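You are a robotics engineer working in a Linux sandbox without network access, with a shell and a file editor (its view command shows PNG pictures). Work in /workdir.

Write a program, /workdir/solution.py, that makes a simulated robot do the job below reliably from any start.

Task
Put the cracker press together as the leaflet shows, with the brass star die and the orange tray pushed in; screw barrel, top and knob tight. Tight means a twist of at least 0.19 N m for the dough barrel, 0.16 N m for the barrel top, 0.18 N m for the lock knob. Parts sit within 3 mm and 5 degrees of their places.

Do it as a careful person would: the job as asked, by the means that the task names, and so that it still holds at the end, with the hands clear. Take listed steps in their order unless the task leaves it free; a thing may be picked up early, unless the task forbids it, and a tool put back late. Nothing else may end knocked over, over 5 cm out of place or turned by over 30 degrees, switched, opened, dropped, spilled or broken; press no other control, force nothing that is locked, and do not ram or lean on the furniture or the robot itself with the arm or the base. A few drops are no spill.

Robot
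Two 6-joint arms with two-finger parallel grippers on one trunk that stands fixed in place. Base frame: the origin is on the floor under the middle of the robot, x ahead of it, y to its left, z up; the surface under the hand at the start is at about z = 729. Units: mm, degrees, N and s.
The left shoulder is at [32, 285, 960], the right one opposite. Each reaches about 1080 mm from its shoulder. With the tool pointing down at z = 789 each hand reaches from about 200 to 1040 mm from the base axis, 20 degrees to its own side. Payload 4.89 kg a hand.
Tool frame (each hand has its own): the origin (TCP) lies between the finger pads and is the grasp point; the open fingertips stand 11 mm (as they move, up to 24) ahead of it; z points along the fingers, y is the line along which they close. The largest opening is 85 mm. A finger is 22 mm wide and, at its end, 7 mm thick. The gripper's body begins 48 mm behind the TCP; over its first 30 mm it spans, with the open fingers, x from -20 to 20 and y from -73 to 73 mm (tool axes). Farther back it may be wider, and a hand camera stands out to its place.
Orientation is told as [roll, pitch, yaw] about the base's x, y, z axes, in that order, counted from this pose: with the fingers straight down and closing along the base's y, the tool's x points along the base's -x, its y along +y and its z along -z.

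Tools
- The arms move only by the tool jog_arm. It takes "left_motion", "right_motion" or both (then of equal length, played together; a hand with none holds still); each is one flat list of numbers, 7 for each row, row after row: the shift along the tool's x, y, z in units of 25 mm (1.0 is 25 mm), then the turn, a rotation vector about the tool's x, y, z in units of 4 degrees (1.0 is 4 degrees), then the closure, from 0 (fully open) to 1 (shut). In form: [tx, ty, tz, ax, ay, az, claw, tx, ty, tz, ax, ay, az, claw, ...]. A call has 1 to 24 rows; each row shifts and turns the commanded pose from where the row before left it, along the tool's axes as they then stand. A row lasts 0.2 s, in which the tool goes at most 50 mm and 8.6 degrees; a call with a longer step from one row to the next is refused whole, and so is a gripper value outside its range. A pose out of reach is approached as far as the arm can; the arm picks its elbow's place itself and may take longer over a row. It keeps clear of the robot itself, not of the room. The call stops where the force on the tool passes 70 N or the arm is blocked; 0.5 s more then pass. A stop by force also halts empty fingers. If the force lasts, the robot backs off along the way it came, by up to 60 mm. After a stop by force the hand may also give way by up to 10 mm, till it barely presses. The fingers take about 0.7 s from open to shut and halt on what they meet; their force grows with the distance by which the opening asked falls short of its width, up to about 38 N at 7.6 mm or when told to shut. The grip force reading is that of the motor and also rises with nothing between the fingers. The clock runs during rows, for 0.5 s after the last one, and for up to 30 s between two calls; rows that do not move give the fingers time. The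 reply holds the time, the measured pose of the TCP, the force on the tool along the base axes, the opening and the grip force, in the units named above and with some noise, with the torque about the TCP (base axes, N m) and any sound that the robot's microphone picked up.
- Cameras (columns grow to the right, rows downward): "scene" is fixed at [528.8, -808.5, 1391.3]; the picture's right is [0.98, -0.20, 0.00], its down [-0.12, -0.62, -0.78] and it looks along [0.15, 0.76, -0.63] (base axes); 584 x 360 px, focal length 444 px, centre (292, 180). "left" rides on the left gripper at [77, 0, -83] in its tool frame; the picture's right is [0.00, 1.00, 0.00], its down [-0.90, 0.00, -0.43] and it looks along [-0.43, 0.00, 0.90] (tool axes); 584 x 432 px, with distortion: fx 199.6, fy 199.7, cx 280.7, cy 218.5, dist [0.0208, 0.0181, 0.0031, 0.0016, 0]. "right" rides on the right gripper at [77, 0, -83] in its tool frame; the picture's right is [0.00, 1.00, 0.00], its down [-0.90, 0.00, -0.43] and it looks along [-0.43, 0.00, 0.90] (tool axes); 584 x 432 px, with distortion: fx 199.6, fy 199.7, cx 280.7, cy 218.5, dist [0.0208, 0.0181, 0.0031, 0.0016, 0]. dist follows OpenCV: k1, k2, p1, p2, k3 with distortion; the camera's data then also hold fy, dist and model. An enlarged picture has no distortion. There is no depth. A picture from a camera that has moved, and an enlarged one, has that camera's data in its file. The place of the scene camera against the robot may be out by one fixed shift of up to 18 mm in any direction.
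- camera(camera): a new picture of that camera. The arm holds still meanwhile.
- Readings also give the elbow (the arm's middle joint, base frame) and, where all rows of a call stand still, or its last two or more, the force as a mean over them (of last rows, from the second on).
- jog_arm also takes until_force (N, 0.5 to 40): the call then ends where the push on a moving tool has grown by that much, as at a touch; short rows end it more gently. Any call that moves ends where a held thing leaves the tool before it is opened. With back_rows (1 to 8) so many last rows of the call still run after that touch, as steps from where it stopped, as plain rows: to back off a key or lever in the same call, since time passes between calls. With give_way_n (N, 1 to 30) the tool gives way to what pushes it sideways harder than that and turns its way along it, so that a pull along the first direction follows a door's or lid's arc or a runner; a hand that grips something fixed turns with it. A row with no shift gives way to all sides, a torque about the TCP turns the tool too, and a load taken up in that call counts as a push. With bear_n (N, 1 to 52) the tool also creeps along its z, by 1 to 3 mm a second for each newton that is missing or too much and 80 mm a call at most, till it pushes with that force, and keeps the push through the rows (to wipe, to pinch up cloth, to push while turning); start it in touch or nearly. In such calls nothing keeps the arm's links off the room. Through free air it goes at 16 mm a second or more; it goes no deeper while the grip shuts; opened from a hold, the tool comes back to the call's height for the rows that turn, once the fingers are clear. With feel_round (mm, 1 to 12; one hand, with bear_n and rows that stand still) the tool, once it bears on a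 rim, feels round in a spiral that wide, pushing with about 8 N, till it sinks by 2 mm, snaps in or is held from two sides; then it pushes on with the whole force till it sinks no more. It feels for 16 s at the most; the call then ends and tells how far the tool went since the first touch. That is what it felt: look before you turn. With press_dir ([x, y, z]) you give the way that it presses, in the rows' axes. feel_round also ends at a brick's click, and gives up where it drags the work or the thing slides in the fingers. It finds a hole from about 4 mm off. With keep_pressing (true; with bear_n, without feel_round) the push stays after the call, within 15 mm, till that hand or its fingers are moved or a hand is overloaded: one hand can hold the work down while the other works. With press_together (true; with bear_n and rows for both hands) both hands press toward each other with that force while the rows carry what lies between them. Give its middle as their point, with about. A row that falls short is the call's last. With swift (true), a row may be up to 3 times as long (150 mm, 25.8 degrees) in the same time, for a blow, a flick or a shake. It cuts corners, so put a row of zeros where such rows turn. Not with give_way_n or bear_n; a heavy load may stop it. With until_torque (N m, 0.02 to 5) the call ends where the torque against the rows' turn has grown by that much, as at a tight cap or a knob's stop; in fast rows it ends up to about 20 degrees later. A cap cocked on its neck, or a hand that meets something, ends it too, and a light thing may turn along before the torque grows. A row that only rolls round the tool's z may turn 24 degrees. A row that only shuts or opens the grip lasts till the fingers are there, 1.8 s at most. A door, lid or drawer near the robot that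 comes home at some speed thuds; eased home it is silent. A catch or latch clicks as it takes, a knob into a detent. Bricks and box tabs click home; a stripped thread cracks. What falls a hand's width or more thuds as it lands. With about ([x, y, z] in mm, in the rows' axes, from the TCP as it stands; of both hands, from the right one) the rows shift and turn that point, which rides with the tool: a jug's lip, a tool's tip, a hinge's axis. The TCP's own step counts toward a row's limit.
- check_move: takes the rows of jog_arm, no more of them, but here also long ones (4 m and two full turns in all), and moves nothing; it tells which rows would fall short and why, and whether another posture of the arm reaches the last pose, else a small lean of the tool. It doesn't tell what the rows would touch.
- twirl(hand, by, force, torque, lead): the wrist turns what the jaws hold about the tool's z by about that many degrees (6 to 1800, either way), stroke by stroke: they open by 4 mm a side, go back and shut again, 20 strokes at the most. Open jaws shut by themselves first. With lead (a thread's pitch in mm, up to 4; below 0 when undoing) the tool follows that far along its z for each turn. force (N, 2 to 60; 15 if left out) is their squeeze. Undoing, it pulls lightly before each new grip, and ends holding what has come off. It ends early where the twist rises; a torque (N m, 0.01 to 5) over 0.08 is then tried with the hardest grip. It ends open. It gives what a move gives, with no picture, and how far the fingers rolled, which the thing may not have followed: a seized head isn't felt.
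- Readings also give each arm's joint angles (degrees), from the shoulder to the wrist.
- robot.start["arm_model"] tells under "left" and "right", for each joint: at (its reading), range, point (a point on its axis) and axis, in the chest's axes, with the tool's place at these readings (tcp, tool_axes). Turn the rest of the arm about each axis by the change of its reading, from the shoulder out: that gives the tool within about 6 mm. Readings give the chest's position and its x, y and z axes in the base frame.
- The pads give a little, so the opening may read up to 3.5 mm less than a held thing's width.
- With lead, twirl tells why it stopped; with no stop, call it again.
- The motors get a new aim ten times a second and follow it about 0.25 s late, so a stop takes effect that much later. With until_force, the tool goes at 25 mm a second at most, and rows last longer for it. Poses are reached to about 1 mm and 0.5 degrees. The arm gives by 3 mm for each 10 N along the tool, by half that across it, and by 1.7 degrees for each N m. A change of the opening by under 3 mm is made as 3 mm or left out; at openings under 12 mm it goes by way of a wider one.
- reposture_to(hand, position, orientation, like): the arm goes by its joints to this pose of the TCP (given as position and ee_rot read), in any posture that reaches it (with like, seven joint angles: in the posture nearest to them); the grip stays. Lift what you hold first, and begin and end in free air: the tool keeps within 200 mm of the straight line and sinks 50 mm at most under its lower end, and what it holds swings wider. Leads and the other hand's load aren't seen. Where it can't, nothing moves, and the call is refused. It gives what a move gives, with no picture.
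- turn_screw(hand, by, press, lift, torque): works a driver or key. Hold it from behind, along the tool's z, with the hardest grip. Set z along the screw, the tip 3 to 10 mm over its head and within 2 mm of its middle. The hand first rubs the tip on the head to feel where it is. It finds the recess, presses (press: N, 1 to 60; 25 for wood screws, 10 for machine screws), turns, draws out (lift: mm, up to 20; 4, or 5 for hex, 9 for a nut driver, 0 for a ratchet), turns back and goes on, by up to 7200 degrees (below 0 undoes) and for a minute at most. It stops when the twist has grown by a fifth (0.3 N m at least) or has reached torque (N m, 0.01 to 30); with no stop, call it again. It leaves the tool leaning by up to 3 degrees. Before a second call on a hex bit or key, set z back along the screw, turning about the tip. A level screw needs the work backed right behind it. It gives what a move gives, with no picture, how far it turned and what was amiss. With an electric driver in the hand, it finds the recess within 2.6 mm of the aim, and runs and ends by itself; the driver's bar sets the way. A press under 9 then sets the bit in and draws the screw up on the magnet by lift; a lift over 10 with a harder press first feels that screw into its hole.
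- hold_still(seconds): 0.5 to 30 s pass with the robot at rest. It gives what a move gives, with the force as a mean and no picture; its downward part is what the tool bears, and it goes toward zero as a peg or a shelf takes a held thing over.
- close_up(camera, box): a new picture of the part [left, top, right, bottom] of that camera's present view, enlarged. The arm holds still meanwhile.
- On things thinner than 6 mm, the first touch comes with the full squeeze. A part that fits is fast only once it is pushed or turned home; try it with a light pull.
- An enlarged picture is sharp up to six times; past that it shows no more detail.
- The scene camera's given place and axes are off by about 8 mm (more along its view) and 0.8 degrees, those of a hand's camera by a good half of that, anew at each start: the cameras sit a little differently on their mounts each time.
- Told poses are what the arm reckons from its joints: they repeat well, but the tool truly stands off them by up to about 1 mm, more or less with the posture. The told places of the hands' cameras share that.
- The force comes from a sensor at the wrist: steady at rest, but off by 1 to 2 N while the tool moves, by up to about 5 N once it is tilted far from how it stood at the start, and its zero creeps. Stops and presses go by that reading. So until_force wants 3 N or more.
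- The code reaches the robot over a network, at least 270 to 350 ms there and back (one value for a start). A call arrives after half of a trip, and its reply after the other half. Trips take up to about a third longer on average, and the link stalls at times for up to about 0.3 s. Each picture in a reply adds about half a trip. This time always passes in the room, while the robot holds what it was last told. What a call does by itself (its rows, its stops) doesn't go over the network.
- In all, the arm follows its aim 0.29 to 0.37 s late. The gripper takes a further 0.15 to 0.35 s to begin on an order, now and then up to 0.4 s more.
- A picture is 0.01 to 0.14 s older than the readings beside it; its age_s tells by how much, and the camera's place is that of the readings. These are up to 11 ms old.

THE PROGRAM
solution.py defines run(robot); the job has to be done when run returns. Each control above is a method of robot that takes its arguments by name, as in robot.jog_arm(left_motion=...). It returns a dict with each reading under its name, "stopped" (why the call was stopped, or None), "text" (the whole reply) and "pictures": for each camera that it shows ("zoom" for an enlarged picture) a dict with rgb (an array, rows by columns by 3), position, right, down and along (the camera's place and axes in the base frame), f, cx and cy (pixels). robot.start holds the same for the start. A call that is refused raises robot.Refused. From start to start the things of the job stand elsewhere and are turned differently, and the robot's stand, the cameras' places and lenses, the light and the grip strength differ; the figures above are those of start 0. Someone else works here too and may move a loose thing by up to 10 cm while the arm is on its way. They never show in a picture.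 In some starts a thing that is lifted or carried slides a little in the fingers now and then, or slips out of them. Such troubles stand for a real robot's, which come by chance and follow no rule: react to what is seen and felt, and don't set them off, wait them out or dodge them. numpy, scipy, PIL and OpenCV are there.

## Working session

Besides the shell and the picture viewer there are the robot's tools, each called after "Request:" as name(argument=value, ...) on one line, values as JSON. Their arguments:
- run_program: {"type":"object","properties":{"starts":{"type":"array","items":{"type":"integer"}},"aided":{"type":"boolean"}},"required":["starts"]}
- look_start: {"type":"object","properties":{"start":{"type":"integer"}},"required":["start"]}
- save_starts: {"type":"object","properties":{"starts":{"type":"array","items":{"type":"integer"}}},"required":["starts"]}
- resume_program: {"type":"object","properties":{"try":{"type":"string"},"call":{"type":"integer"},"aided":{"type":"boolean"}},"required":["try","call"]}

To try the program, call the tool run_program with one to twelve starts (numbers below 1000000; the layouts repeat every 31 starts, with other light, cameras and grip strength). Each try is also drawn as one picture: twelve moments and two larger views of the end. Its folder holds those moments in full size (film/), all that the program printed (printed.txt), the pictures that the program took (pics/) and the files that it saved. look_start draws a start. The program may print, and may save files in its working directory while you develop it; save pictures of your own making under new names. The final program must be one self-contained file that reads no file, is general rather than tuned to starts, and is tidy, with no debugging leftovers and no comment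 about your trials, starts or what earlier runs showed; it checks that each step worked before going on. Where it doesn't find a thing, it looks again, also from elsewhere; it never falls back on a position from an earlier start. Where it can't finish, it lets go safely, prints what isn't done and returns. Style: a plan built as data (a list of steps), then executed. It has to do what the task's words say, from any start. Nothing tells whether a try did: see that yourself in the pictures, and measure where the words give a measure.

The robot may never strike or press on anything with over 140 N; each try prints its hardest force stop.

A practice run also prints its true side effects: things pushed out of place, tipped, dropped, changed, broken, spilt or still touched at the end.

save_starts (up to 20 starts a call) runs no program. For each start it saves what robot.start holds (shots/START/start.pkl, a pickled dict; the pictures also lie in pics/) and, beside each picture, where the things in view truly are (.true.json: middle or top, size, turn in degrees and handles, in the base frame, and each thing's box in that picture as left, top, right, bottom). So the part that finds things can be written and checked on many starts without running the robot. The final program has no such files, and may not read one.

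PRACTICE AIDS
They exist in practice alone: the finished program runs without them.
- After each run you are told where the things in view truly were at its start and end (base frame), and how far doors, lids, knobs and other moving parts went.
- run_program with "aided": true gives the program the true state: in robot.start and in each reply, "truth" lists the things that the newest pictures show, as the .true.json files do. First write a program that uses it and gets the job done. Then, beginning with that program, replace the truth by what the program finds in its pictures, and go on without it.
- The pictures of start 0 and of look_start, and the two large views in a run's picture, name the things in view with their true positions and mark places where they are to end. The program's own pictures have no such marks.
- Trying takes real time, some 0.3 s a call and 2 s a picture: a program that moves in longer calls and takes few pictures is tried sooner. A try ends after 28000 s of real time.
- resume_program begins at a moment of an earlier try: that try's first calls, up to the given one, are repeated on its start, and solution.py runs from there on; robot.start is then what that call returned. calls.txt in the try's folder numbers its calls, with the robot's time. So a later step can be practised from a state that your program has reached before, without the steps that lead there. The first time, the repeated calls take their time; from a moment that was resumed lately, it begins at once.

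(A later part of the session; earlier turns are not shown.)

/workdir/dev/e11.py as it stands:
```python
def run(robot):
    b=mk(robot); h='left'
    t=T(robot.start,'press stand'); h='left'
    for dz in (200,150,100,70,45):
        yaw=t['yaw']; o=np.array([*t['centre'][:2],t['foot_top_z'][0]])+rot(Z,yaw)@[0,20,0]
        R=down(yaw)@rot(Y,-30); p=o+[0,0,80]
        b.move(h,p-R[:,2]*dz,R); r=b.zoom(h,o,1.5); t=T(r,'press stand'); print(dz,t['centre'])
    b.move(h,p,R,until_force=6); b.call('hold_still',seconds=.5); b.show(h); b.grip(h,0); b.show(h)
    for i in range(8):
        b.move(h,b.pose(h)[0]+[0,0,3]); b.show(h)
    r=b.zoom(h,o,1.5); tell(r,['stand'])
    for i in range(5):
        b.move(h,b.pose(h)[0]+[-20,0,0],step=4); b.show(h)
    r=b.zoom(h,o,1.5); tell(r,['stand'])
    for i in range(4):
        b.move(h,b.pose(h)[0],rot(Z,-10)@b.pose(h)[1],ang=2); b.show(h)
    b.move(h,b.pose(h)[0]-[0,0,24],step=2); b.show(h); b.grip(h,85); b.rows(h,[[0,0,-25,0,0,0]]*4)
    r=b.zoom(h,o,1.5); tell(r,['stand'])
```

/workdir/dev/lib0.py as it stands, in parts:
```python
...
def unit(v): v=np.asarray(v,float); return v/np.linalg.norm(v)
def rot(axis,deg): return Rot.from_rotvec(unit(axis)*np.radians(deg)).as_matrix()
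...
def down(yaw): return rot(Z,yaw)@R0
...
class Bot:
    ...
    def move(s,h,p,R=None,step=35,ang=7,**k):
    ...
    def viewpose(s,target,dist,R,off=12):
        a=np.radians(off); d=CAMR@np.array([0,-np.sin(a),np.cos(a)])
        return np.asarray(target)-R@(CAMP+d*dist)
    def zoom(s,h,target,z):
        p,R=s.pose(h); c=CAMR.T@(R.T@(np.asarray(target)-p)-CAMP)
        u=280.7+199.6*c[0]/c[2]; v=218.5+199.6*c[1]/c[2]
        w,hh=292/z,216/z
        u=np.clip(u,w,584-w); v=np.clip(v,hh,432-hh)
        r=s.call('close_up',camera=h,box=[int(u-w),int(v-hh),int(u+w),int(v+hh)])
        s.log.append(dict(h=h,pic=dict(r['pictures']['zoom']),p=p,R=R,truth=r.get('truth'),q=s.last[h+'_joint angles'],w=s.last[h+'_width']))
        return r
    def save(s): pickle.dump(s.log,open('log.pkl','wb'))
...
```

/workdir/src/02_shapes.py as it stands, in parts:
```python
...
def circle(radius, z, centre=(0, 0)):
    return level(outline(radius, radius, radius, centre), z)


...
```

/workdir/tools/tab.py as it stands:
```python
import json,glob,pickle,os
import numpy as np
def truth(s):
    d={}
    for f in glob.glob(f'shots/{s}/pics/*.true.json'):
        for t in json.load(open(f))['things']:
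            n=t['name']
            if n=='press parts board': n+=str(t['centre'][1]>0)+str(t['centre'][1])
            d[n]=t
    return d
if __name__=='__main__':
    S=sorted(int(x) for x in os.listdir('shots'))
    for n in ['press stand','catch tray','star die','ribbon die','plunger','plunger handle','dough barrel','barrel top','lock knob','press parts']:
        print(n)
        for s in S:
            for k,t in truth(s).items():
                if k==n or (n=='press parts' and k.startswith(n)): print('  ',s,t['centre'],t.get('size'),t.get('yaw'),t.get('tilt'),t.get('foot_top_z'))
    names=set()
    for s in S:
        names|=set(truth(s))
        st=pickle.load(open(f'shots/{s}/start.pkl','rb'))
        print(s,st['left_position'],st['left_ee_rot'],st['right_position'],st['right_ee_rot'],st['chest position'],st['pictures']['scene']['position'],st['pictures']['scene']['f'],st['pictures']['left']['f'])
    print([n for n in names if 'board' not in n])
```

Request:
run_program(starts=[3], aided=true)

```text
start 3: the program ran to its end; ended at 52 s after 37 calls; force stops 0; side effects: none; picture: runs/021_start3/film.png
truly, at the start (base frame, mm): press stand middle [828.0, 33.0, 786.0], turned -9.0 degrees; catch tray middle [852.0, 342.0, 757.0], turned 155.0 degrees; star die middle [736.0, 241.0, 754.0], turned -99.0 degrees; plunger middle [822.0, 193.0, 813.0], turned 101.0 degrees; plunger handle middle [605.0, -295.0, 756.0], turned 60.0 degrees; dough barrel middle [876.0, -252.0, 769.0], turned -118.0 degrees; barrel top middle [612.0, -168.0, 759.0], turned -108.0 degrees; lock knob middle [791.0, -304.0, 756.0], turned -9.0 degrees; press parts board middle [726.0, -237.0, 744.0], turned -87.0 degrees; ribbon die middle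 [676.0, 313.0, 754.0], turned -68.0 degrees; brown mailer left inner wall middle [695.0, -507.0, 741.0], turned to 0.0 degrees (shut 90.0, open 0.0); brown mailer left wall top middle [696.0, -536.0, 741.0], turned to 0.0 degrees (shut 90.0, open 0.0); press parts board middle [764.0, 264.0, 744.0], turned -93.0 degrees; brown mailer left outer wall middle [696.0, -566.0, 741.0], turned to 0.0 degrees (shut 90.0, open 0.0); brown mailer left front ear middle [609.0, -570.0, 741.0], turned to -0.0 degrees (shut 90.0, open 0.0); brown mailer left back ear middle [782.0, -569.0, 741.0], turned to 0.0 degrees (shut 90.0, open 0.0)
truly, at the end (base frame, mm): press stand middle [895.0, -23.0, 786.0], turned -11.0 degrees; catch tray middle [852.0, 342.0, 757.0], turned 155.0 degrees; star die middle [736.0, 241.0, 754.0], turned -99.0 degrees; plunger middle [822.0, 193.0, 813.0], turned 101.0 degrees; plunger handle middle [605.0, -295.0, 756.0], turned 60.0 degrees; dough barrel middle [876.0, -252.0, 769.0], turned -118.0 degrees; barrel top middle [612.0, -168.0, 759.0], turned -108.0 degrees; lock knob middle [791.0, -304.0, 756.0], turned -9.0 degrees; press parts board middle [764.0, 264.0, 744.0], turned -93.0 degrees; press parts board middle [726.0, -237.0, 744.0], turned -87.0 degrees; ribbon die middle [676.0, 313.0, 754.0], turned -68.0 degrees; brown mailer left inner wall middle [695.0, -507.0, 741.0], turned to 0.0 degrees (shut 90.0, open 0.0); brown mailer left wall top middle [696.0, -536.0, 741.0], turned to 0.0 degrees (shut 90.0, open 0.0); press leaflet middle [1080.0, -37.0, 873.0], turned -96.0 degrees; brown mailer left outer wall middle [696.0, -566.0, 741.0], turned to 0.0 degrees (shut 90.0, open 0.0); brown mailer left front ear middle [609.0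, -570.0, 741.0], turned to -0.0 degrees (shut 90.0, open 0.0)
truly, parts that move: brown mailer left inner wall turns from 90 (shut) to 0 (open) degrees: 0 at the start, 0 to 0 on the way, 0 at the end; brown mailer left wall top turns from 90 (shut) to 0 (open) degrees: 0 at the start, 0 to 0 on the way, 0 at the end; brown mailer left outer wall turns from 90 (shut) to 0 (open) degrees: 0 at the start, 0 to 0 on the way, 0 at the end; brown mailer left front ear turns from 90 (shut) to 0 (open) degrees: -0 at the start, -0 to -0 on the way, -0 at the end; brown mailer left back ear turns from 90 (shut) to 0 (open) degrees: 0 at the start, 0 to 0 on the way, 0 at the end
.0]
100 [828.0, 33.0, 786.0]
70 [873.0, -9.0, 786.0]
45 [893.0, -27.0, 786.0]
 13.7 [868.9, 12.1, 833.9] [-0.5, -30.0, -10.0] F [0.6, -0.9, 1.4] T [-0.04, -0.01, 0.0] w 85.2 0.1 
 16.3 [865.1, 7.3, 842.8] [-1.4, -31.0, -11.2] F [-10.8, -9.1, 15.5] T [-0.46, -0.2, -0.83] w 48.4 36.8 
 17.4 [865.1, 7.3, 842.9] [-1.5, -30.8, -11.2] F [-11.4, -7.0, 11.3] T [-0.47, -0.16, -0.86] w 48.4 37.6 
 19.2 [862.6, 4.9, 850.2] [-1.7, -31.0, -10.8] F [-5.8, 0.2, 9.4] T [0.12, -0.01, -0.01] w 0.0 29.7 ['stopped in row 1 (left hand): the held thing left the tool; the commanded pose is now the measured one']
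 20.3 [862.6, 4.8, 850.2] [-1.4, -30.7, -10.8] F [-3.5, -0.6, 5.0] T [0.08, 0.03, -0.04] w 0.0 30.3 
 21.6 [863.7, 4.8, 851.2] [-1.3, -30.6, -10.8] F [-1.0, -1.8, 0.8] T [0.18, 0.06, 0.03] w 0.0 32.0 ['stopped in row 1 (left hand): the held thing left the tool; the commanded pose is now the measured one']
 22.7 [863.9, 5.0, 854.0] [-1.3, -30.6, -10.7] F [-0.1, -0.4, -0.2] T [0.07, -0.03, -0.03] w 0.0 32.6 
 23.8 [863.7, 5.1, 856.9] [-1.3, -30.6, -10.7] F [0.0, -0.6, -0.1] T [0.11, -0.01, -0.02] w 0.0 32.3 
 24.9 [863.9, 5.0, 860.2] [-1.3, -30.6, -10.7] F [0.8, -1.1, 0.2] T [0.15, 0.11, 0.01] w 0.0 32.3 
 26.0 [863.8, 5.2, 863.1] [-1.3, -30.6, -10.7] F [-0.7, -1.0, -0.4] T [0.13, -0.11, 0.01] w 0.0 32.3 
     press stand [895.0, -23.0, 786.0] -11.0 0 [740.0, 832.0] 
 28.3 [843.4, 4.6, 863.2] [-1.3, -30.7, -10.8] F [-0.3, -0.8, -0.2] T [0.12, -0.05, 0.01] w 0.0 31.9 
 30.2 [823.2, 4.7, 863.0] [-1.3, -30.7, -10.7] F [1.1, -1.0, -0.2] T [0.15, 0.13, 0.02] w 0.0 31.9 
 32.1 [803.4, 4.6, 862.9] [-1.3, -30.7, -10.7] F [0.2, -0.3, -0.1] T [0.08, 0.02, -0.03] w 0.0 32.0 
 33.9 [783.5, 4.6, 863.6] [-1.3, -30.7, -10.8] F [0.3, -0.9, 0.0] T [0.14, 0.04, 0.01] w 0.0 32.3 
 35.8 [763.3, 4.6, 863.6] [-1.3, -30.7, -10.8] F [0.2, -0.9, -0.1] T [0.15, 0.02, 0.02] w 0.0 32.3 
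     press stand [895.0, -23.0, 786.0] -11.0 0 [740.0, 832.0] 
 38.1 [762.9, 4.4, 863.1] [-1.1, -30.6, -21.0] F [-0.4, -0.8, -0.8] T [0.1, -0.1, 0.03] w 0.0 32.2 
 40.2 [763.1, 4.4, 863.2] [-1.4, -30.7, -30.5] F [0.4, -1.4, 0.0] T [0.19, 0.04, 0.03] w 0.0 32.4 
 42.1 [763.5, 4.1, 863.0] [-1.2, -30.7, -40.7] F [0.0, -1.5, -0.6] T [0.17, -0.03, 0.05] w 0.0 31.7 
 44.2 [762.9, 5.1, 863.3] [-1.3, -30.3, -50.5] F [0.2, -0.9, -1.1] T [0.05, -0.03, 0.01] w 0.0 32.1 
 47.5 [762.7, 4.2, 839.4] [-1.3, -30.3, -50.5] F [0.2, -0.7, -0.4] T [0.09, 0.0, 0.0] w 0.0 31.8 
     press stand [895.0, -23.0, 786.0] -11.0 0 [740.0, 832.0]
```

```bash
cd /workdir; sed -i 's/for dz in (200,150,100,70,45):/for dz in (150,100,70,60,60,60,60):/' dev/e11.py; cat dev/lib0.py dev/e11.py > solution.py
```

```text
(no output)
```

Request:
run_program(starts=[3], aided=true)

```text
start 3: the program ran to its end; ended at 56 s after 41 calls; force stops 0; side effects: none; picture: runs/022_start3/film.png
truly, at the start (base frame, mm): press stand middle [828.0, 33.0, 786.0], turned -9.0 degrees; catch tray middle [852.0, 342.0, 757.0], turned 155.0 degrees; star die middle [736.0, 241.0, 754.0], turned -99.0 degrees; plunger middle [822.0, 193.0, 813.0], turned 101.0 degrees; plunger handle middle [605.0, -295.0, 756.0], turned 60.0 degrees; dough barrel middle [876.0, -252.0, 769.0], turned -118.0 degrees; barrel top middle [612.0, -168.0, 759.0], turned -108.0 degrees; lock knob middle [791.0, -304.0, 756.0], turned -9.0 degrees; press parts board middle [726.0, -237.0, 744.0], turned -87.0 degrees; ribbon die middle [676.0, 313.0, 754.0], turned -68.0 degrees; brown mailer left inner wall middle [695.0, -507.0, 741.0], turned to 0.0 degrees (shut 90.0, open 0.0); brown mailer left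 wall top middle [696.0, -536.0, 741.0], turned to 0.0 degrees (shut 90.0, open 0.0); press parts board middle [764.0, 264.0, 744.0], turned -93.0 degrees; brown mailer left outer wall middle [696.0, -566.0, 741.0], turned to 0.0 degrees (shut 90.0, open 0.0); brown mailer left front ear middle [609.0, -570.0, 741.0], turned to -0.0 degrees (shut 90.0, open 0.0); brown mailer left back ear middle [782.0, -569.0, 741.0], turned to 0.0 degrees (shut 90.0, open 0.0)
truly, at the end (base frame, mm): press stand middle [721.0, 36.0, 786.0], turned -48.0 degrees; catch tray middle [852.0, 342.0, 757.0], turned 155.0 degrees; star die middle [736.0, 241.0, 754.0], turned -99.0 degrees; plunger middle [822.0, 193.0, 813.0], turned 101.0 degrees; plunger handle middle [605.0, -295.0, 756.0], turned 60.0 degrees; dough barrel middle [876.0, -252.0, 769.0], turned -118.0 degrees; barrel top middle [612.0, -168.0, 759.0], turned -108.0 degrees; lock knob middle [791.0, -304.0, 756.0], turned -9.0 degrees; press parts board middle [764.0, 264.0, 744.0], turned -93.0 degrees; ribbon die middle [676.0, 313.0, 754.0], turned -68.0 degrees; press parts board middle [726.0, -237.0, 744.0], turned -87.0 degrees; brown mailer left inner wall middle [695.0, -507.0, 741.0], turned to 0.0 degrees (shut 90.0, open 0.0); brown mailer left wall top middle [696.0, -536.0, 741.0], turned to 0.0 degrees (shut 90.0, open 0.0); brown mailer left outer wall middle [696.0, -566.0, 741.0], turned to 0.0 degrees (shut 90.0, open 0.0); brown mailer left front ear middle [609.0, -570.0, 741.0], turned to -0.0 degrees (shut 90.0, open 0.0); brown mailer left back ear middle [782.0, -569.0, 741.0], turned to 0.0 degrees (shut 90.0, open 0.0)
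truly, parts that move: brown mailer left inner wall turns from 90 (shut) to 0 (open) degrees: 0 at the start, 0 to 0 on the way, 0 at the end; brown mailer left wall top turns from 90 (shut) to 0 (open) degrees: 0 at the start, 0 to 0 on the way, 0 at the end; brown mailer left outer wall turns from 90 (shut) to 0 (open) degrees: 0 at the start, 0 to 0 on the way, 0 at the end; brown mailer left front ear turns from 90 (shut) to 0 (open) degrees: -0 at the start, -0 to -0 on the way, -0 at the end; brown mailer left back ear turns from 90 (shut) to 0 (open) degrees: 0 at the start, 0 to 0 on the way, 0 at the end
150 [828.0, 33.0, 786.0]
100 [828.0, 33.0, 786.0]
70 [828.0, 33.0, 786.0]
60 [828.0, 33.0, 786.0]
60 [828.0, 33.0, 786.0]
60 [828.0, 33.0, 786.0]
60 [828.0, 33.0, 786.0]
 17.4 [831.0, 52.7, 821.1] [0.3, -30.2, -8.9] F [0.3, -0.5, 0.0] T [0.08, 0.04, 0.0] w 85.2 0.1 
 19.7 [831.1, 52.8, 821.0] [0.3, -30.2, -8.9] F [0.7, 0.2, 0.3] T [-0.23, 0.15, -0.16] w 64.0 39.7 
 20.7 [831.1, 52.7, 821.1] [0.3, -29.8, -8.9] F [-2.2, 1.0, -4.7] T [-0.2, 0.27, -0.5] w 64.0 39.6 
 21.8 [831.2, 52.7, 821.3] [0.3, -29.5, -8.9] F [-2.3, -0.3, -11.3] T [0.39, 0.22, -0.07] w 64.0 39.3 
 22.9 [832.3, 52.5, 823.8] [0.4, -29.5, -9.1] F [-1.3, -0.6, -18.2] T [0.21, 0.29, -0.1] w 64.0 39.3 
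 24.3 [831.6, 52.5, 831.9] [0.5, -29.6, -9.1] F [0.1, -0.4, -18.1] T [0.27, 0.37, -0.07] w 64.0 39.8 
 26.2 [831.8, 52.4, 835.9] [0.7, -30.1, -9.3] F [-0.5, -1.0, -19.5] T [0.43, 0.19, 0.0] w 64.0 40.3 
 27.2 [832.1, 53.0, 838.4] [0.7, -30.2, -9.2] F [-0.2, 0.4, -20.2] T [0.23, 0.11, -0.07] w 64.0 39.4 
 28.3 [832.3, 52.8, 841.4] [0.7, -30.2, -9.2] F [0.0, -0.7, -20.5] T [0.39, 0.1, 0.0] w 64.0 39.6 
 29.5 [831.8, 52.2, 844.7] [0.7, -30.2, -9.2] F [0.6, -1.0, -20.9] T [0.39, 0.18, 0.0] w 64.0 39.7 
     press stand [834.0, 32.0, 805.0] -9.0 11 [745.0, 865.0] 
 31.8 [811.5, 53.0, 845.0] [0.5, -30.2, -9.1] F [0.0, -0.8, -20.7] T [0.4, 0.1, 0.02] w 64.0 39.5 
 33.7 [791.5, 52.7, 845.1] [0.5, -30.2, -9.1] F [0.5, -0.6, -20.3] T [0.37, 0.2, 0.0] w 64.0 39.6 
 35.6 [772.1, 52.7, 845.3] [0.5, -30.2, -9.1] F [0.7, -0.7, -20.3] T [0.38, 0.23, 0.0] w 64.0 39.6 
 37.5 [752.0, 52.7, 845.0] [0.5, -30.2, -9.1] F [0.3, -0.6, -20.5] T [0.37, 0.18, 0.0] w 64.0 39.7 
 39.4 [732.1, 52.6, 845.7] [0.5, -30.2, -9.1] F [0.4, -0.8, -20.1] T [0.41, 0.21, 0.01] w 64.0 40.1 
     press stand [734.0, 32.0, 806.0] -9.0 11 [746.0, 865.0] 
 41.7 [732.2, 53.1, 845.4] [0.2, -30.2, -18.7] F [-0.2, -0.4, -20.9] T [0.37, 0.05, -0.01] w 64.0 39.7 
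 43.6 [732.2, 52.5, 845.3] [0.2, -30.2, -28.7] F [0.2, -0.8, -21.4] T [0.41, 0.04, 0.01] w 64.0 40.0 
 45.5 [731.9, 53.0, 845.8] [0.3, -30.5, -38.9] F [0.5, -0.7, -21.1] T [0.41, 0.03, -0.02] w 64.0 39.4 
 47.6 [732.2, 53.0, 845.2] [0.3, -30.5, -49.0] F [0.4, -0.6, -21.0] T [0.43, -0.05, 0.01] w 64.0 40.0 
 50.9 [733.7, 51.2, 827.4] [-0.3, -31.0, -48.4] F [5.2, -4.4, -11.2] T [0.18, 0.09, -0.03] w 64.0 39.9 
     press stand [721.0, 36.0, 786.0] -48.0 0 [740.0, 832.0]
```

```bash
cd /workdir; cat > tools/maps.py <<'EOF'
import sys; sys.path.insert(0,'tools')
from tab import truth
import numpy as np,cv2,pickle
ims=[]
S=0.42
def P(x,y): return (int((520-y)*S),int((1200-x)*S))
def rect(im,c,hx,hy,yaw,col,t=1):
    a=np.radians(yaw); R=np.array([[np.cos(a),-np.sin(a)],[np.sin(a),np.cos(a)]])
    pts=np.array([P(*(np.array(c[:2])+R@[sx*hx,sy*hy])) for sx,sy in((1,1),(-1,1),(-1,-1),(1,-1))])
    cv2.polylines(im,[pts],True,col,t) if t>0 else cv2.fillPoly(im,[pts],col)
for s in range(16):
    im=np.full((310,440,3),255,np.uint8); d=truth(s)
    for x in range(500,1200,100): cv2.line(im,P(x,520),P(x,-520),(225,225,225)); cv2.putText(im,str(x),P(x,520),0,.3,(0,0,0))
    cv2.line(im,P(500,0),P(1200,0),(225,225,225))
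    for sy in(1,-1): cv2.circle(im,P(60,420*sy),int(840*S),(200,200,255))
    for n,t in d.items():
        c=t['centre']; y=t.get('yaw',0)
        if 'board' in n: rect(im,c,100,140,y,(60,120,180))
        if n=='press stand':
            rect(im,c,70,75,y,(0,130,0),2); a=np.radians(y); o=np.array(c[:2])+20*np.array([-np.sin(a),np.cos(a)]); rect(im,o,66,32,y,(0,130,0))
        if n=='catch tray': rect(im,c,38,58,y,(0,160,255),-1)
        if n=='plunger handle': rect(im,c,58,12,y,(20,60,110),-1)
        if n in('dough barrel','plunger'):
            cv2.circle(im,P(*c[:2]),int((58 if t['tilt']>45 else 18)*S),(120,120,120) if 'barrel' in n else (255,0,255),2)
        for k,r,col in(('star die',20,(0,200,200)),('ribbon die',20,(150,120,100)),('barrel top',27,(0,0,255)),('lock knob',13,(0,0,0))):
            if n==k: cv2.circle(im,P(*c[:2]),int(r*S),col,-1)
    cv2.putText(im,str(s),(400,20),0,.6,(0,0,0),2); cv2.rectangle(im,(0,0),(439,309),(0,0,0)); ims.append(im)
cv2.imwrite('tmp/a.png',np.vstack([np.hstack(ims[i:i+4]) for i in range(0,16,4)]))
EOF
python3 tools/maps.py
```

```text
(no output)
```

View /workdir/tmp/a.png

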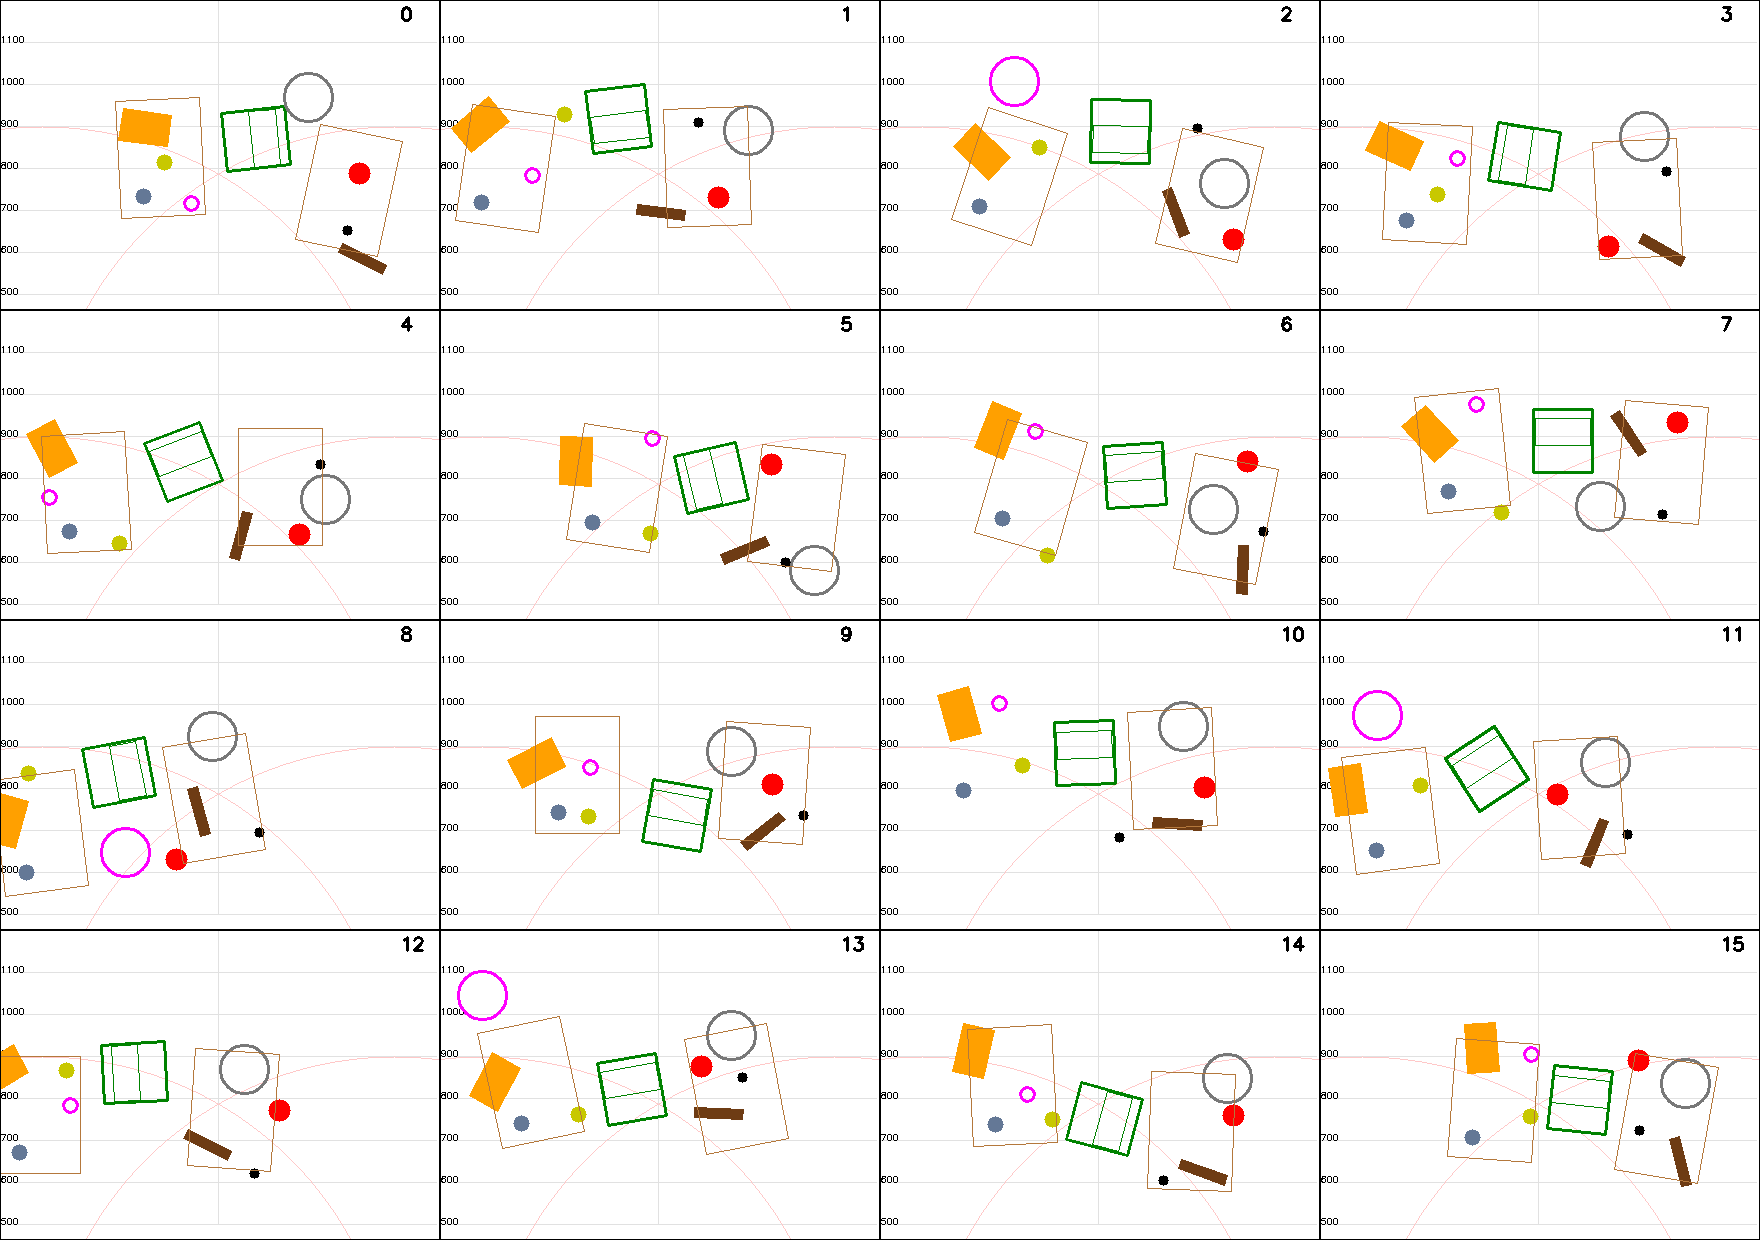

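```bash
cd /workdir; python3 - <<'EOF'
import pickle,numpy as np
st=pickle.load(open('shots/0/start.pkl','rb'))
print(st.keys()); print(st.get('text','')[:300])
for h in('left','right'):
    m=st['arm_model'][h]
    for k,v in m.items():
        if isinstance(v,list) and isinstance(v[0],dict):
            for j in v: print(j)
        else: print(k,v)
print({k:v for k,v in st['pictures']['left'].items() if k!='rgb'})
for s in range(16):
    st=pickle.load(open(f'shots/{s}/start.pkl','rb'))
    print(s,st['left_position'],st['left_ee_rot'],st['right_position'],st['right_ee_rot'],st['chest position'],st['chest axes'][0],round(st['pictures']['left']['f']),round(st['pictures']['right']['f']))
EOF
```

```text
dict_keys(['stopped', 'text', 'clock', 'left_position', 'left_ee_rot', 'left_ft_force', 'left_torque', 'left_width', 'left_grasp_force', 'left_joint angles', 'left_elbow', 'right_position', 'right_ee_rot', 'right_ft_force', 'right_torque', 'right_width', 'right_grasp_force', 'right_joint angles', 'right_elbow', 'chest position', 'chest axes', 'pictures', 'arm_model'])
clock: 0.0
left_position: [598.9, 169.4, 1046.0]
left_ee_rot: [0.0, -0.1, -0.1]
left_ft_force: [0.0, 0.0, 0.0]
left_torque: [0.0, 0.0, 0.0]
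left_width: 85.1
left_grasp_force: 0.2
left_joint angles: [11.9, 13.1, 0.0, 89.6, 102.8, 90.0, 11.8]
left_elbow: [153.1, 392.8, 1374.0]
right_position: [526.6, 
at [11.9, 13.09, 0.0, 89.59, 102.75, 90.01, 11.82]
range [[-170.0, 170.0], [-95.0, 112.0], [0.0, 0.0], [2.0, 164.0], [-66.0, 273.0], [-170.0, 170.0], [-175.0, 175.0]]
point [[60.0, 420.0, 0.0], [31.5, 285.0, 0.0], [31.5, 285.0, 0.0], [152.7, 393.3, 414.0], [527.0, 314.4, 327.9], [500.8, 190.2, 327.9], [598.8, 169.5, 228.0]]
axis [[0.0, 0.0, -1.0], [0.2062, 0.9785, 0.0], [0.0, 0.0, 0.0], [0.2062, 0.9785, 0.0], [-0.2062, -0.9785, 0.0], [0.9785, -0.2062, 0.0013], [-0.0013, 0.0, 1.0]]
slides [False, False, False, False, False, False, False]
tcp [598.9, 169.5, 86.0]
tool_axes [[-1.0, 0.0014, -0.0013], [0.0014, 1.0, 0.0], [0.0013, 0.0, -1.0]]
at [-18.27, -3.21, 0.0, 112.09, 108.88, 90.0, -18.28]
range [[-170.0, 170.0], [-95.0, 112.0], [0.0, 0.0], [2.0, 164.0], [-66.0, 273.0], [-170.0, 170.0], [-175.0, 175.0]]
point [[60.0, -420.0, 0.0], [103.3, -289.0, 0.0], [103.3, -289.0, 0.0], [39.6, -405.9, 424.3], [391.8, -522.1, 297.5], [431.6, -401.5, 297.5], [526.6, -432.9, 197.5]]
axis [[0.0, 0.0, 1.0], [0.3134, 0.9496, 0.0], [0.0, 0.0, 0.0], [0.3134, 0.9496, 0.0], [-0.3134, -0.9496, 0.0], [-0.9496, 0.3134, -0.0002], [0.0002, 0.0, -1.0]]
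slides [False, False, False, False, False, False, False]
tcp [526.6, -432.9, 55.5]
tool_axes [[-1.0, -0.0002, -0.0002], [-0.0002, 1.0, 0.0], [0.0002, 0.0, -1.0]]
{'position': array([ 521.4,  170.1, 1129.7]), 'right': array([1.4e-03, 1.0e+00, 4.0e-04]), 'down': array([ 0.902 , -0.0014,  0.4317]), 'along': array([ 4.317e-01, -3.000e-04, -9.020e-01]), 'f': 199.6, 'cx': 280.7, 'cy': 218.5, 'fy': 199.7, 'dist': array([0.0208, 0.0181, 0.0031, 0.0016, 0.    ]), 'model': 'radial', 'age_s': 0.042}
0 [598.9, 169.4, 1046.0] [0.0, -0.1, -0.1] [526.6, -432.8, 1015.6] [0.0, 0.0, 0.0] [-0.0, 0.1, 960.1] [1.0, 0.0001, 0.0] 200 200
1 [689.1, 369.1, 1051.1] [0.0, 0.1, 0.0] [544.7, -243.9, 989.5] [-0.1, 0.2, 0.0] [-0.2, 0.1, 959.9] [1.0, 0.0, 0.0] 200 200
2 [580.8, 196.5, 1098.0] [0.0, 0.0, 0.0] [605.2, -429.1, 1035.6] [0.0, 0.1, 0.0] [0.0, -0.0, 960.0] [1.0, -0.0004, 0.0] 200 200
3 [558.4, 205.3, 1056.5] [0.0, 0.0, 0.1] [670.7, -326.9, 1035.7] [0.0, -0.1, 0.0] [0.1, 0.0, 960.1] [1.0, 0.0003, 0.0] 200 200
4 [667.1, 376.7, 1084.0] [0.0, 0.0, 0.0] [611.0, -189.3, 1057.3] [0.0, 0.0, 0.0] [-0.1, -0.0, 960.2] [1.0, 0.0, 0.0] 200 200
5 [555.1, 76.3, 1061.9] [0.0, 0.0, 0.0] [517.8, -395.4, 1059.4] [0.0, 0.0, 0.0] [0.1, -0.0, 960.1] [1.0, 0.0, 0.0] 200 200
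6 [548.5, 116.2, 1024.0] [0.0, 0.0, 0.0] [542.8, -433.6, 1075.4] [0.0, 0.0, 0.0] [-0.0, 0.0, 960.1] [1.0, 0.0003, 0.0] 200 200
7 [551.3, 100.8, 1021.4] [0.0, 0.0, 0.0] [601.1, -396.0, 1096.2] [0.0, -0.1, 0.0] [0.0, -0.2, 960.1] [1.0, 0.0003, 0.0] 200 200
8 [624.2, 493.4, 1070.6] [0.0, 0.0, -0.1] [554.3, -84.7, 1023.4] [0.0, 0.0, 0.0] [0.0, 0.2, 959.9] [1.0, -0.0005, 0.0] 200 200
9 [625.7, 210.7, 990.8] [0.0, 0.0, 0.0] [646.3, -402.8, 1053.9] [0.0, -0.1, 0.0] [0.1, 0.1, 960.1] [1.0, -0.0002, 0.0] 200 200
10 [516.4, 217.2, 1062.5] [0.0, 0.1, 0.0] [573.1, -217.3, 1006.1] [0.0, 0.0, 0.0] [-0.0, 0.0, 960.1] [1.0, 0.0, 0.0] 200 200
11 [550.9, 296.1, 1029.4] [0.0, 0.0, 0.0] [517.5, -215.7, 1034.7] [0.0, 0.0, 0.0] [0.1, 0.0, 960.1] [1.0, 0.0, 0.0] 200 200
12 [585.4, 408.1, 993.8] [0.1, 0.0, -0.1] [612.4, -136.3, 1027.3] [0.0, 0.0, -0.1] [-0.0, 0.0, 959.8] [1.0, -0.0003, 0.0] 200 200
13 [600.1, 272.1, 990.3] [0.0, 0.0, 0.0] [618.2, -197.9, 993.9] [0.0, 0.1, -0.1] [-0.1, -0.1, 960.0] [1.0, 0.0, 0.0] 200 200
14 [546.1, 127.2, 1065.2] [0.0, 0.0, 0.0] [653.9, -399.0, 1076.7] [0.1, 0.0, 0.1] [0.0, -0.1, 959.9] [1.0, 0.0, 0.0] 200 200
15 [642.2, 77.4, 1012.5] [0.0, 0.0, 0.0] [644.5, -486.1, 1075.2] [0.0, 0.0, 0.0] [0.2, 0.2, 960.1] [1.0, 0.0, 0.0] 200 200
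```

```bash
cd /workdir; cat runs/022_start3/pics/$(ls runs/022_start3/pics | grep zoom.json | tail -1); echo; ls runs/022_start3/pics | head; cp src/02_shapes.py dev/old_shapes.py
cat > src/02_shapes.py <<'EOF'
# ------------------------------------------------------------------ shapes


def outline(half_x, half_y, corner, z, centre=(0, 0)):
    """A level rectangle with rounded corners, anticlockwise; a circle if all three sizes are equal."""
    if corner >= max(half_x, half_y):
        a = np.radians(np.arange(0, 360, 7.5))
        points = corner * np.c_[np.cos(a), np.sin(a)]
    else:
        points = np.array([(sx * (half_x - corner) + corner * np.cos(a), sy * (half_y - corner) + corner * np.sin(a))
                           for k, (sx, sy) in enumerate([(1, 1), (-1, 1), (-1, -1), (1, -1)])
                           for a in np.radians(90 * k + np.linspace(0, 90, 5 if corner > 0 else 1))])
    return np.c_[points + centre, np.full(len(points), float(z))]


def circle(radius, z):
    return outline(radius, radius, radius, z)


class Solid:
    """A convex body: an outline extruded along z and drawn in as its profile of (inset, z) pairs says."""

    def __init__(self, half_x, half_y, corner, profile, centre):
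        loops = np.array([outline(half_x - d, half_y - d, corner - d, z, centre) for d, z in profile])
        ahead = np.roll(loops, -1, axis=1)
        sides = unit(np.cross(ahead[:-1] - loops[:-1], loops[1:] - loops[:-1]))
        cap = np.tile(Z, (1, loops.shape[1], 1))
        faces = np.concatenate([-cap, sides, cap])
        self.edges = np.concatenate([
            np.stack([loops, ahead, faces[:-1], faces[1:]], 2).reshape(-1, 4, 3),
            np.stack([loops[:-1], loops[1:], sides, np.roll(sides, 1, 1)], 2).reshape(-1, 4, 3)])
        self.normals = np.vstack([sides.reshape(-1, 3), -Z, Z])
        self.offsets = (self.normals * np.vstack([loops[:-1].reshape(-1, 3), loops[0, 0], loops[-1, 0]])).sum(1)
        self.corners = loops.reshape(-1, 3)
        low, high = profile[0][1], profile[-1][1]
        self.middle = np.array([*centre, (low + high) / 2])
        self.core = np.array([half_x - corner, half_y - corner, (high - low) / 2])
        self.corner = corner

    def distance(self, points):
        """The signed distance to the prism round the body."""
        x, y, z = np.moveaxis(np.abs(points - self.middle) - self.core, -1, 0)
        flat = np.hypot(np.maximum(x, 0), np.maximum(y, 0)) + np.minimum(np.maximum(x, y), 0) - self.corner
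        return np.hypot(np.maximum(flat, 0), np.maximum(z, 0)) + np.minimum(np.maximum(flat, z), 0)

    def crossed(self, points, rays, margin):
        """Which stretches from points to points + rays pass through the body grown by margin."""
        rate = rays @ self.normals.T
        rate[np.abs(rate) < 1e-9] = 1e-9
        t = (self.offsets + margin - points @ self.normals.T) / rate
        return np.where(rate < 0, t, 0).max(1) < np.where(rate > 0, t, 1).min(1)


def lathe(*profile, centre=(0, 0)):
    """A solid of revolution from (radius, z) pairs."""
    widest = max(radius for radius, _ in profile)
    return Solid(widest, widest, widest, [(widest - radius, z) for radius, z in profile], centre)


def block(half_x, half_y, low, high, corner=0.0, ease=0.0, centre=(0, 0)):
    """A box; corner rounds its upright edges and ease its top and bottom ones."""
    arc = [(ease * (1 - np.sin(a)), ease * (1 - np.cos(a))) for a in np.radians([0, 30, 60, 90] if ease else [0])]
    return Solid(half_x, half_y, corner, [(d, low + z) for d, z in arc] + [(d, high - z) for d, z in arc[::-1]], centre)


class Shape:
    """Solids and the marks on their top and bottom faces, sampled along every edge that a camera may see."""

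    def __init__(self, solids, above=(), below=(), spacing=2.5):
        self.solids = solids
        edges = [solid.edges for solid in solids]
        for loops, facing in ((above, Z), (below, -Z)):
            for loop in loops:
                normal = np.tile(facing, (len(loop), 1))
                edges.append(np.stack([loop, np.roll(loop, -1, 0), normal, normal], 1))
        start, end, left, right = np.concatenate(edges).transpose(1, 0, 2)
        size = np.linalg.norm(end - start, axis=1)
        count = np.maximum(np.ceil(size / spacing).astype(int), 1)
        edge = np.repeat(np.arange(len(size)), count)
        along = np.concatenate([(np.arange(n) + 0.5) / n for n in count])
        self.points = start[edge] + along[:, None] * (end - start)[edge]
        self.tangents = unit(end - start)[edge]
        self.left, self.right = left[edge], right[edge]
        bend = (self.left * self.right).sum(1)
        self.sharp = (bend < 0.75) | (self.left == self.right).all(1)
        self.share = (size / count)[edge] / spacing
        self.corners = np.vstack([solid.corners for solid in solids])
        self.middle = (self.corners.min(0) + self.corners.max(0)) / 2
        self.radius = np.linalg.norm(self.corners - self.middle, axis=1).max()
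        self.height = self.corners[:, 2].max()
        self.skin = self.points[np.unique(np.round(self.points / (0.2 * self.radius + 3)), axis=0, return_index=True)[1]]

    def distance(self, points):
        return np.min([solid.distance(points) for solid in self.solids], 0)

    def crossed(self, points, rays, margin):
        return np.any([solid.crossed(points, rays, margin) for solid in self.solids], 0)

    def seen_from(self, eye):
        """Indices of the edge samples in sight, and their outward directions (zero off the silhouette)."""
        rays = eye - self.points
        a, b = (rays * self.left).sum(1) > 0, (rays * self.right).sum(1) > 0
        index = np.flatnonzero((a != b) | (self.sharp & a))
        index = index[~self.crossed(self.points[index], rays[index], -0.15)]
        out = unit(np.cross(self.tangents[index], rays[index]))
        out *= np.sign((out * (self.left + self.right)[index]).sum(1))[:, None]
        backed = self.crossed(self.points[index] + 0.6 * out - rays[index], 2 * rays[index], 0)
        return index, out * (~backed & (a != b)[index])[:, None]


EOF
cat > dev/e12.py <<'EOF'
def run(robot):
    b=Bot(robot); st=[]
    b.move('right',[450,-500,1050],down(0))
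    for h,ts in(('left',[(660,380),(920,380),(920,130),(660,130)]),('right',[(660,-330),(920,-330),(920,-100),(660,-100)])):
        for x,y in ts:
            R=down(0)@rot(Y,-(5 if x<800 else 20)); t=np.array([x,y,730.])
            b.move(h,b.viewpose(t,440,R,18),R,step=45); b.zoom(h,t,2)
        if h=='left': b.move(h,[450,500,1050],down(0),step=45)
    b.save()
EOF
cat dev/lib0.py dev/e12.py > solution.py
```

```text
{"position": [625.7, 172.8, 939.8], "right": [0.7493, 0.6622, 0.0011], "down": [0.3691, -0.4192, 0.8295], "along": [0.5498, -0.6212, -0.5585], "f": 308.1, "cx": 226.5, "cy": 259.6, "age_s": 0.051}
000_left.json
000_left.png
000_right.json
000_right.png
000_scene.json
000_scene.png
001_scene.json
001_scene.png
003_zoom.json
003_zoom.png
```

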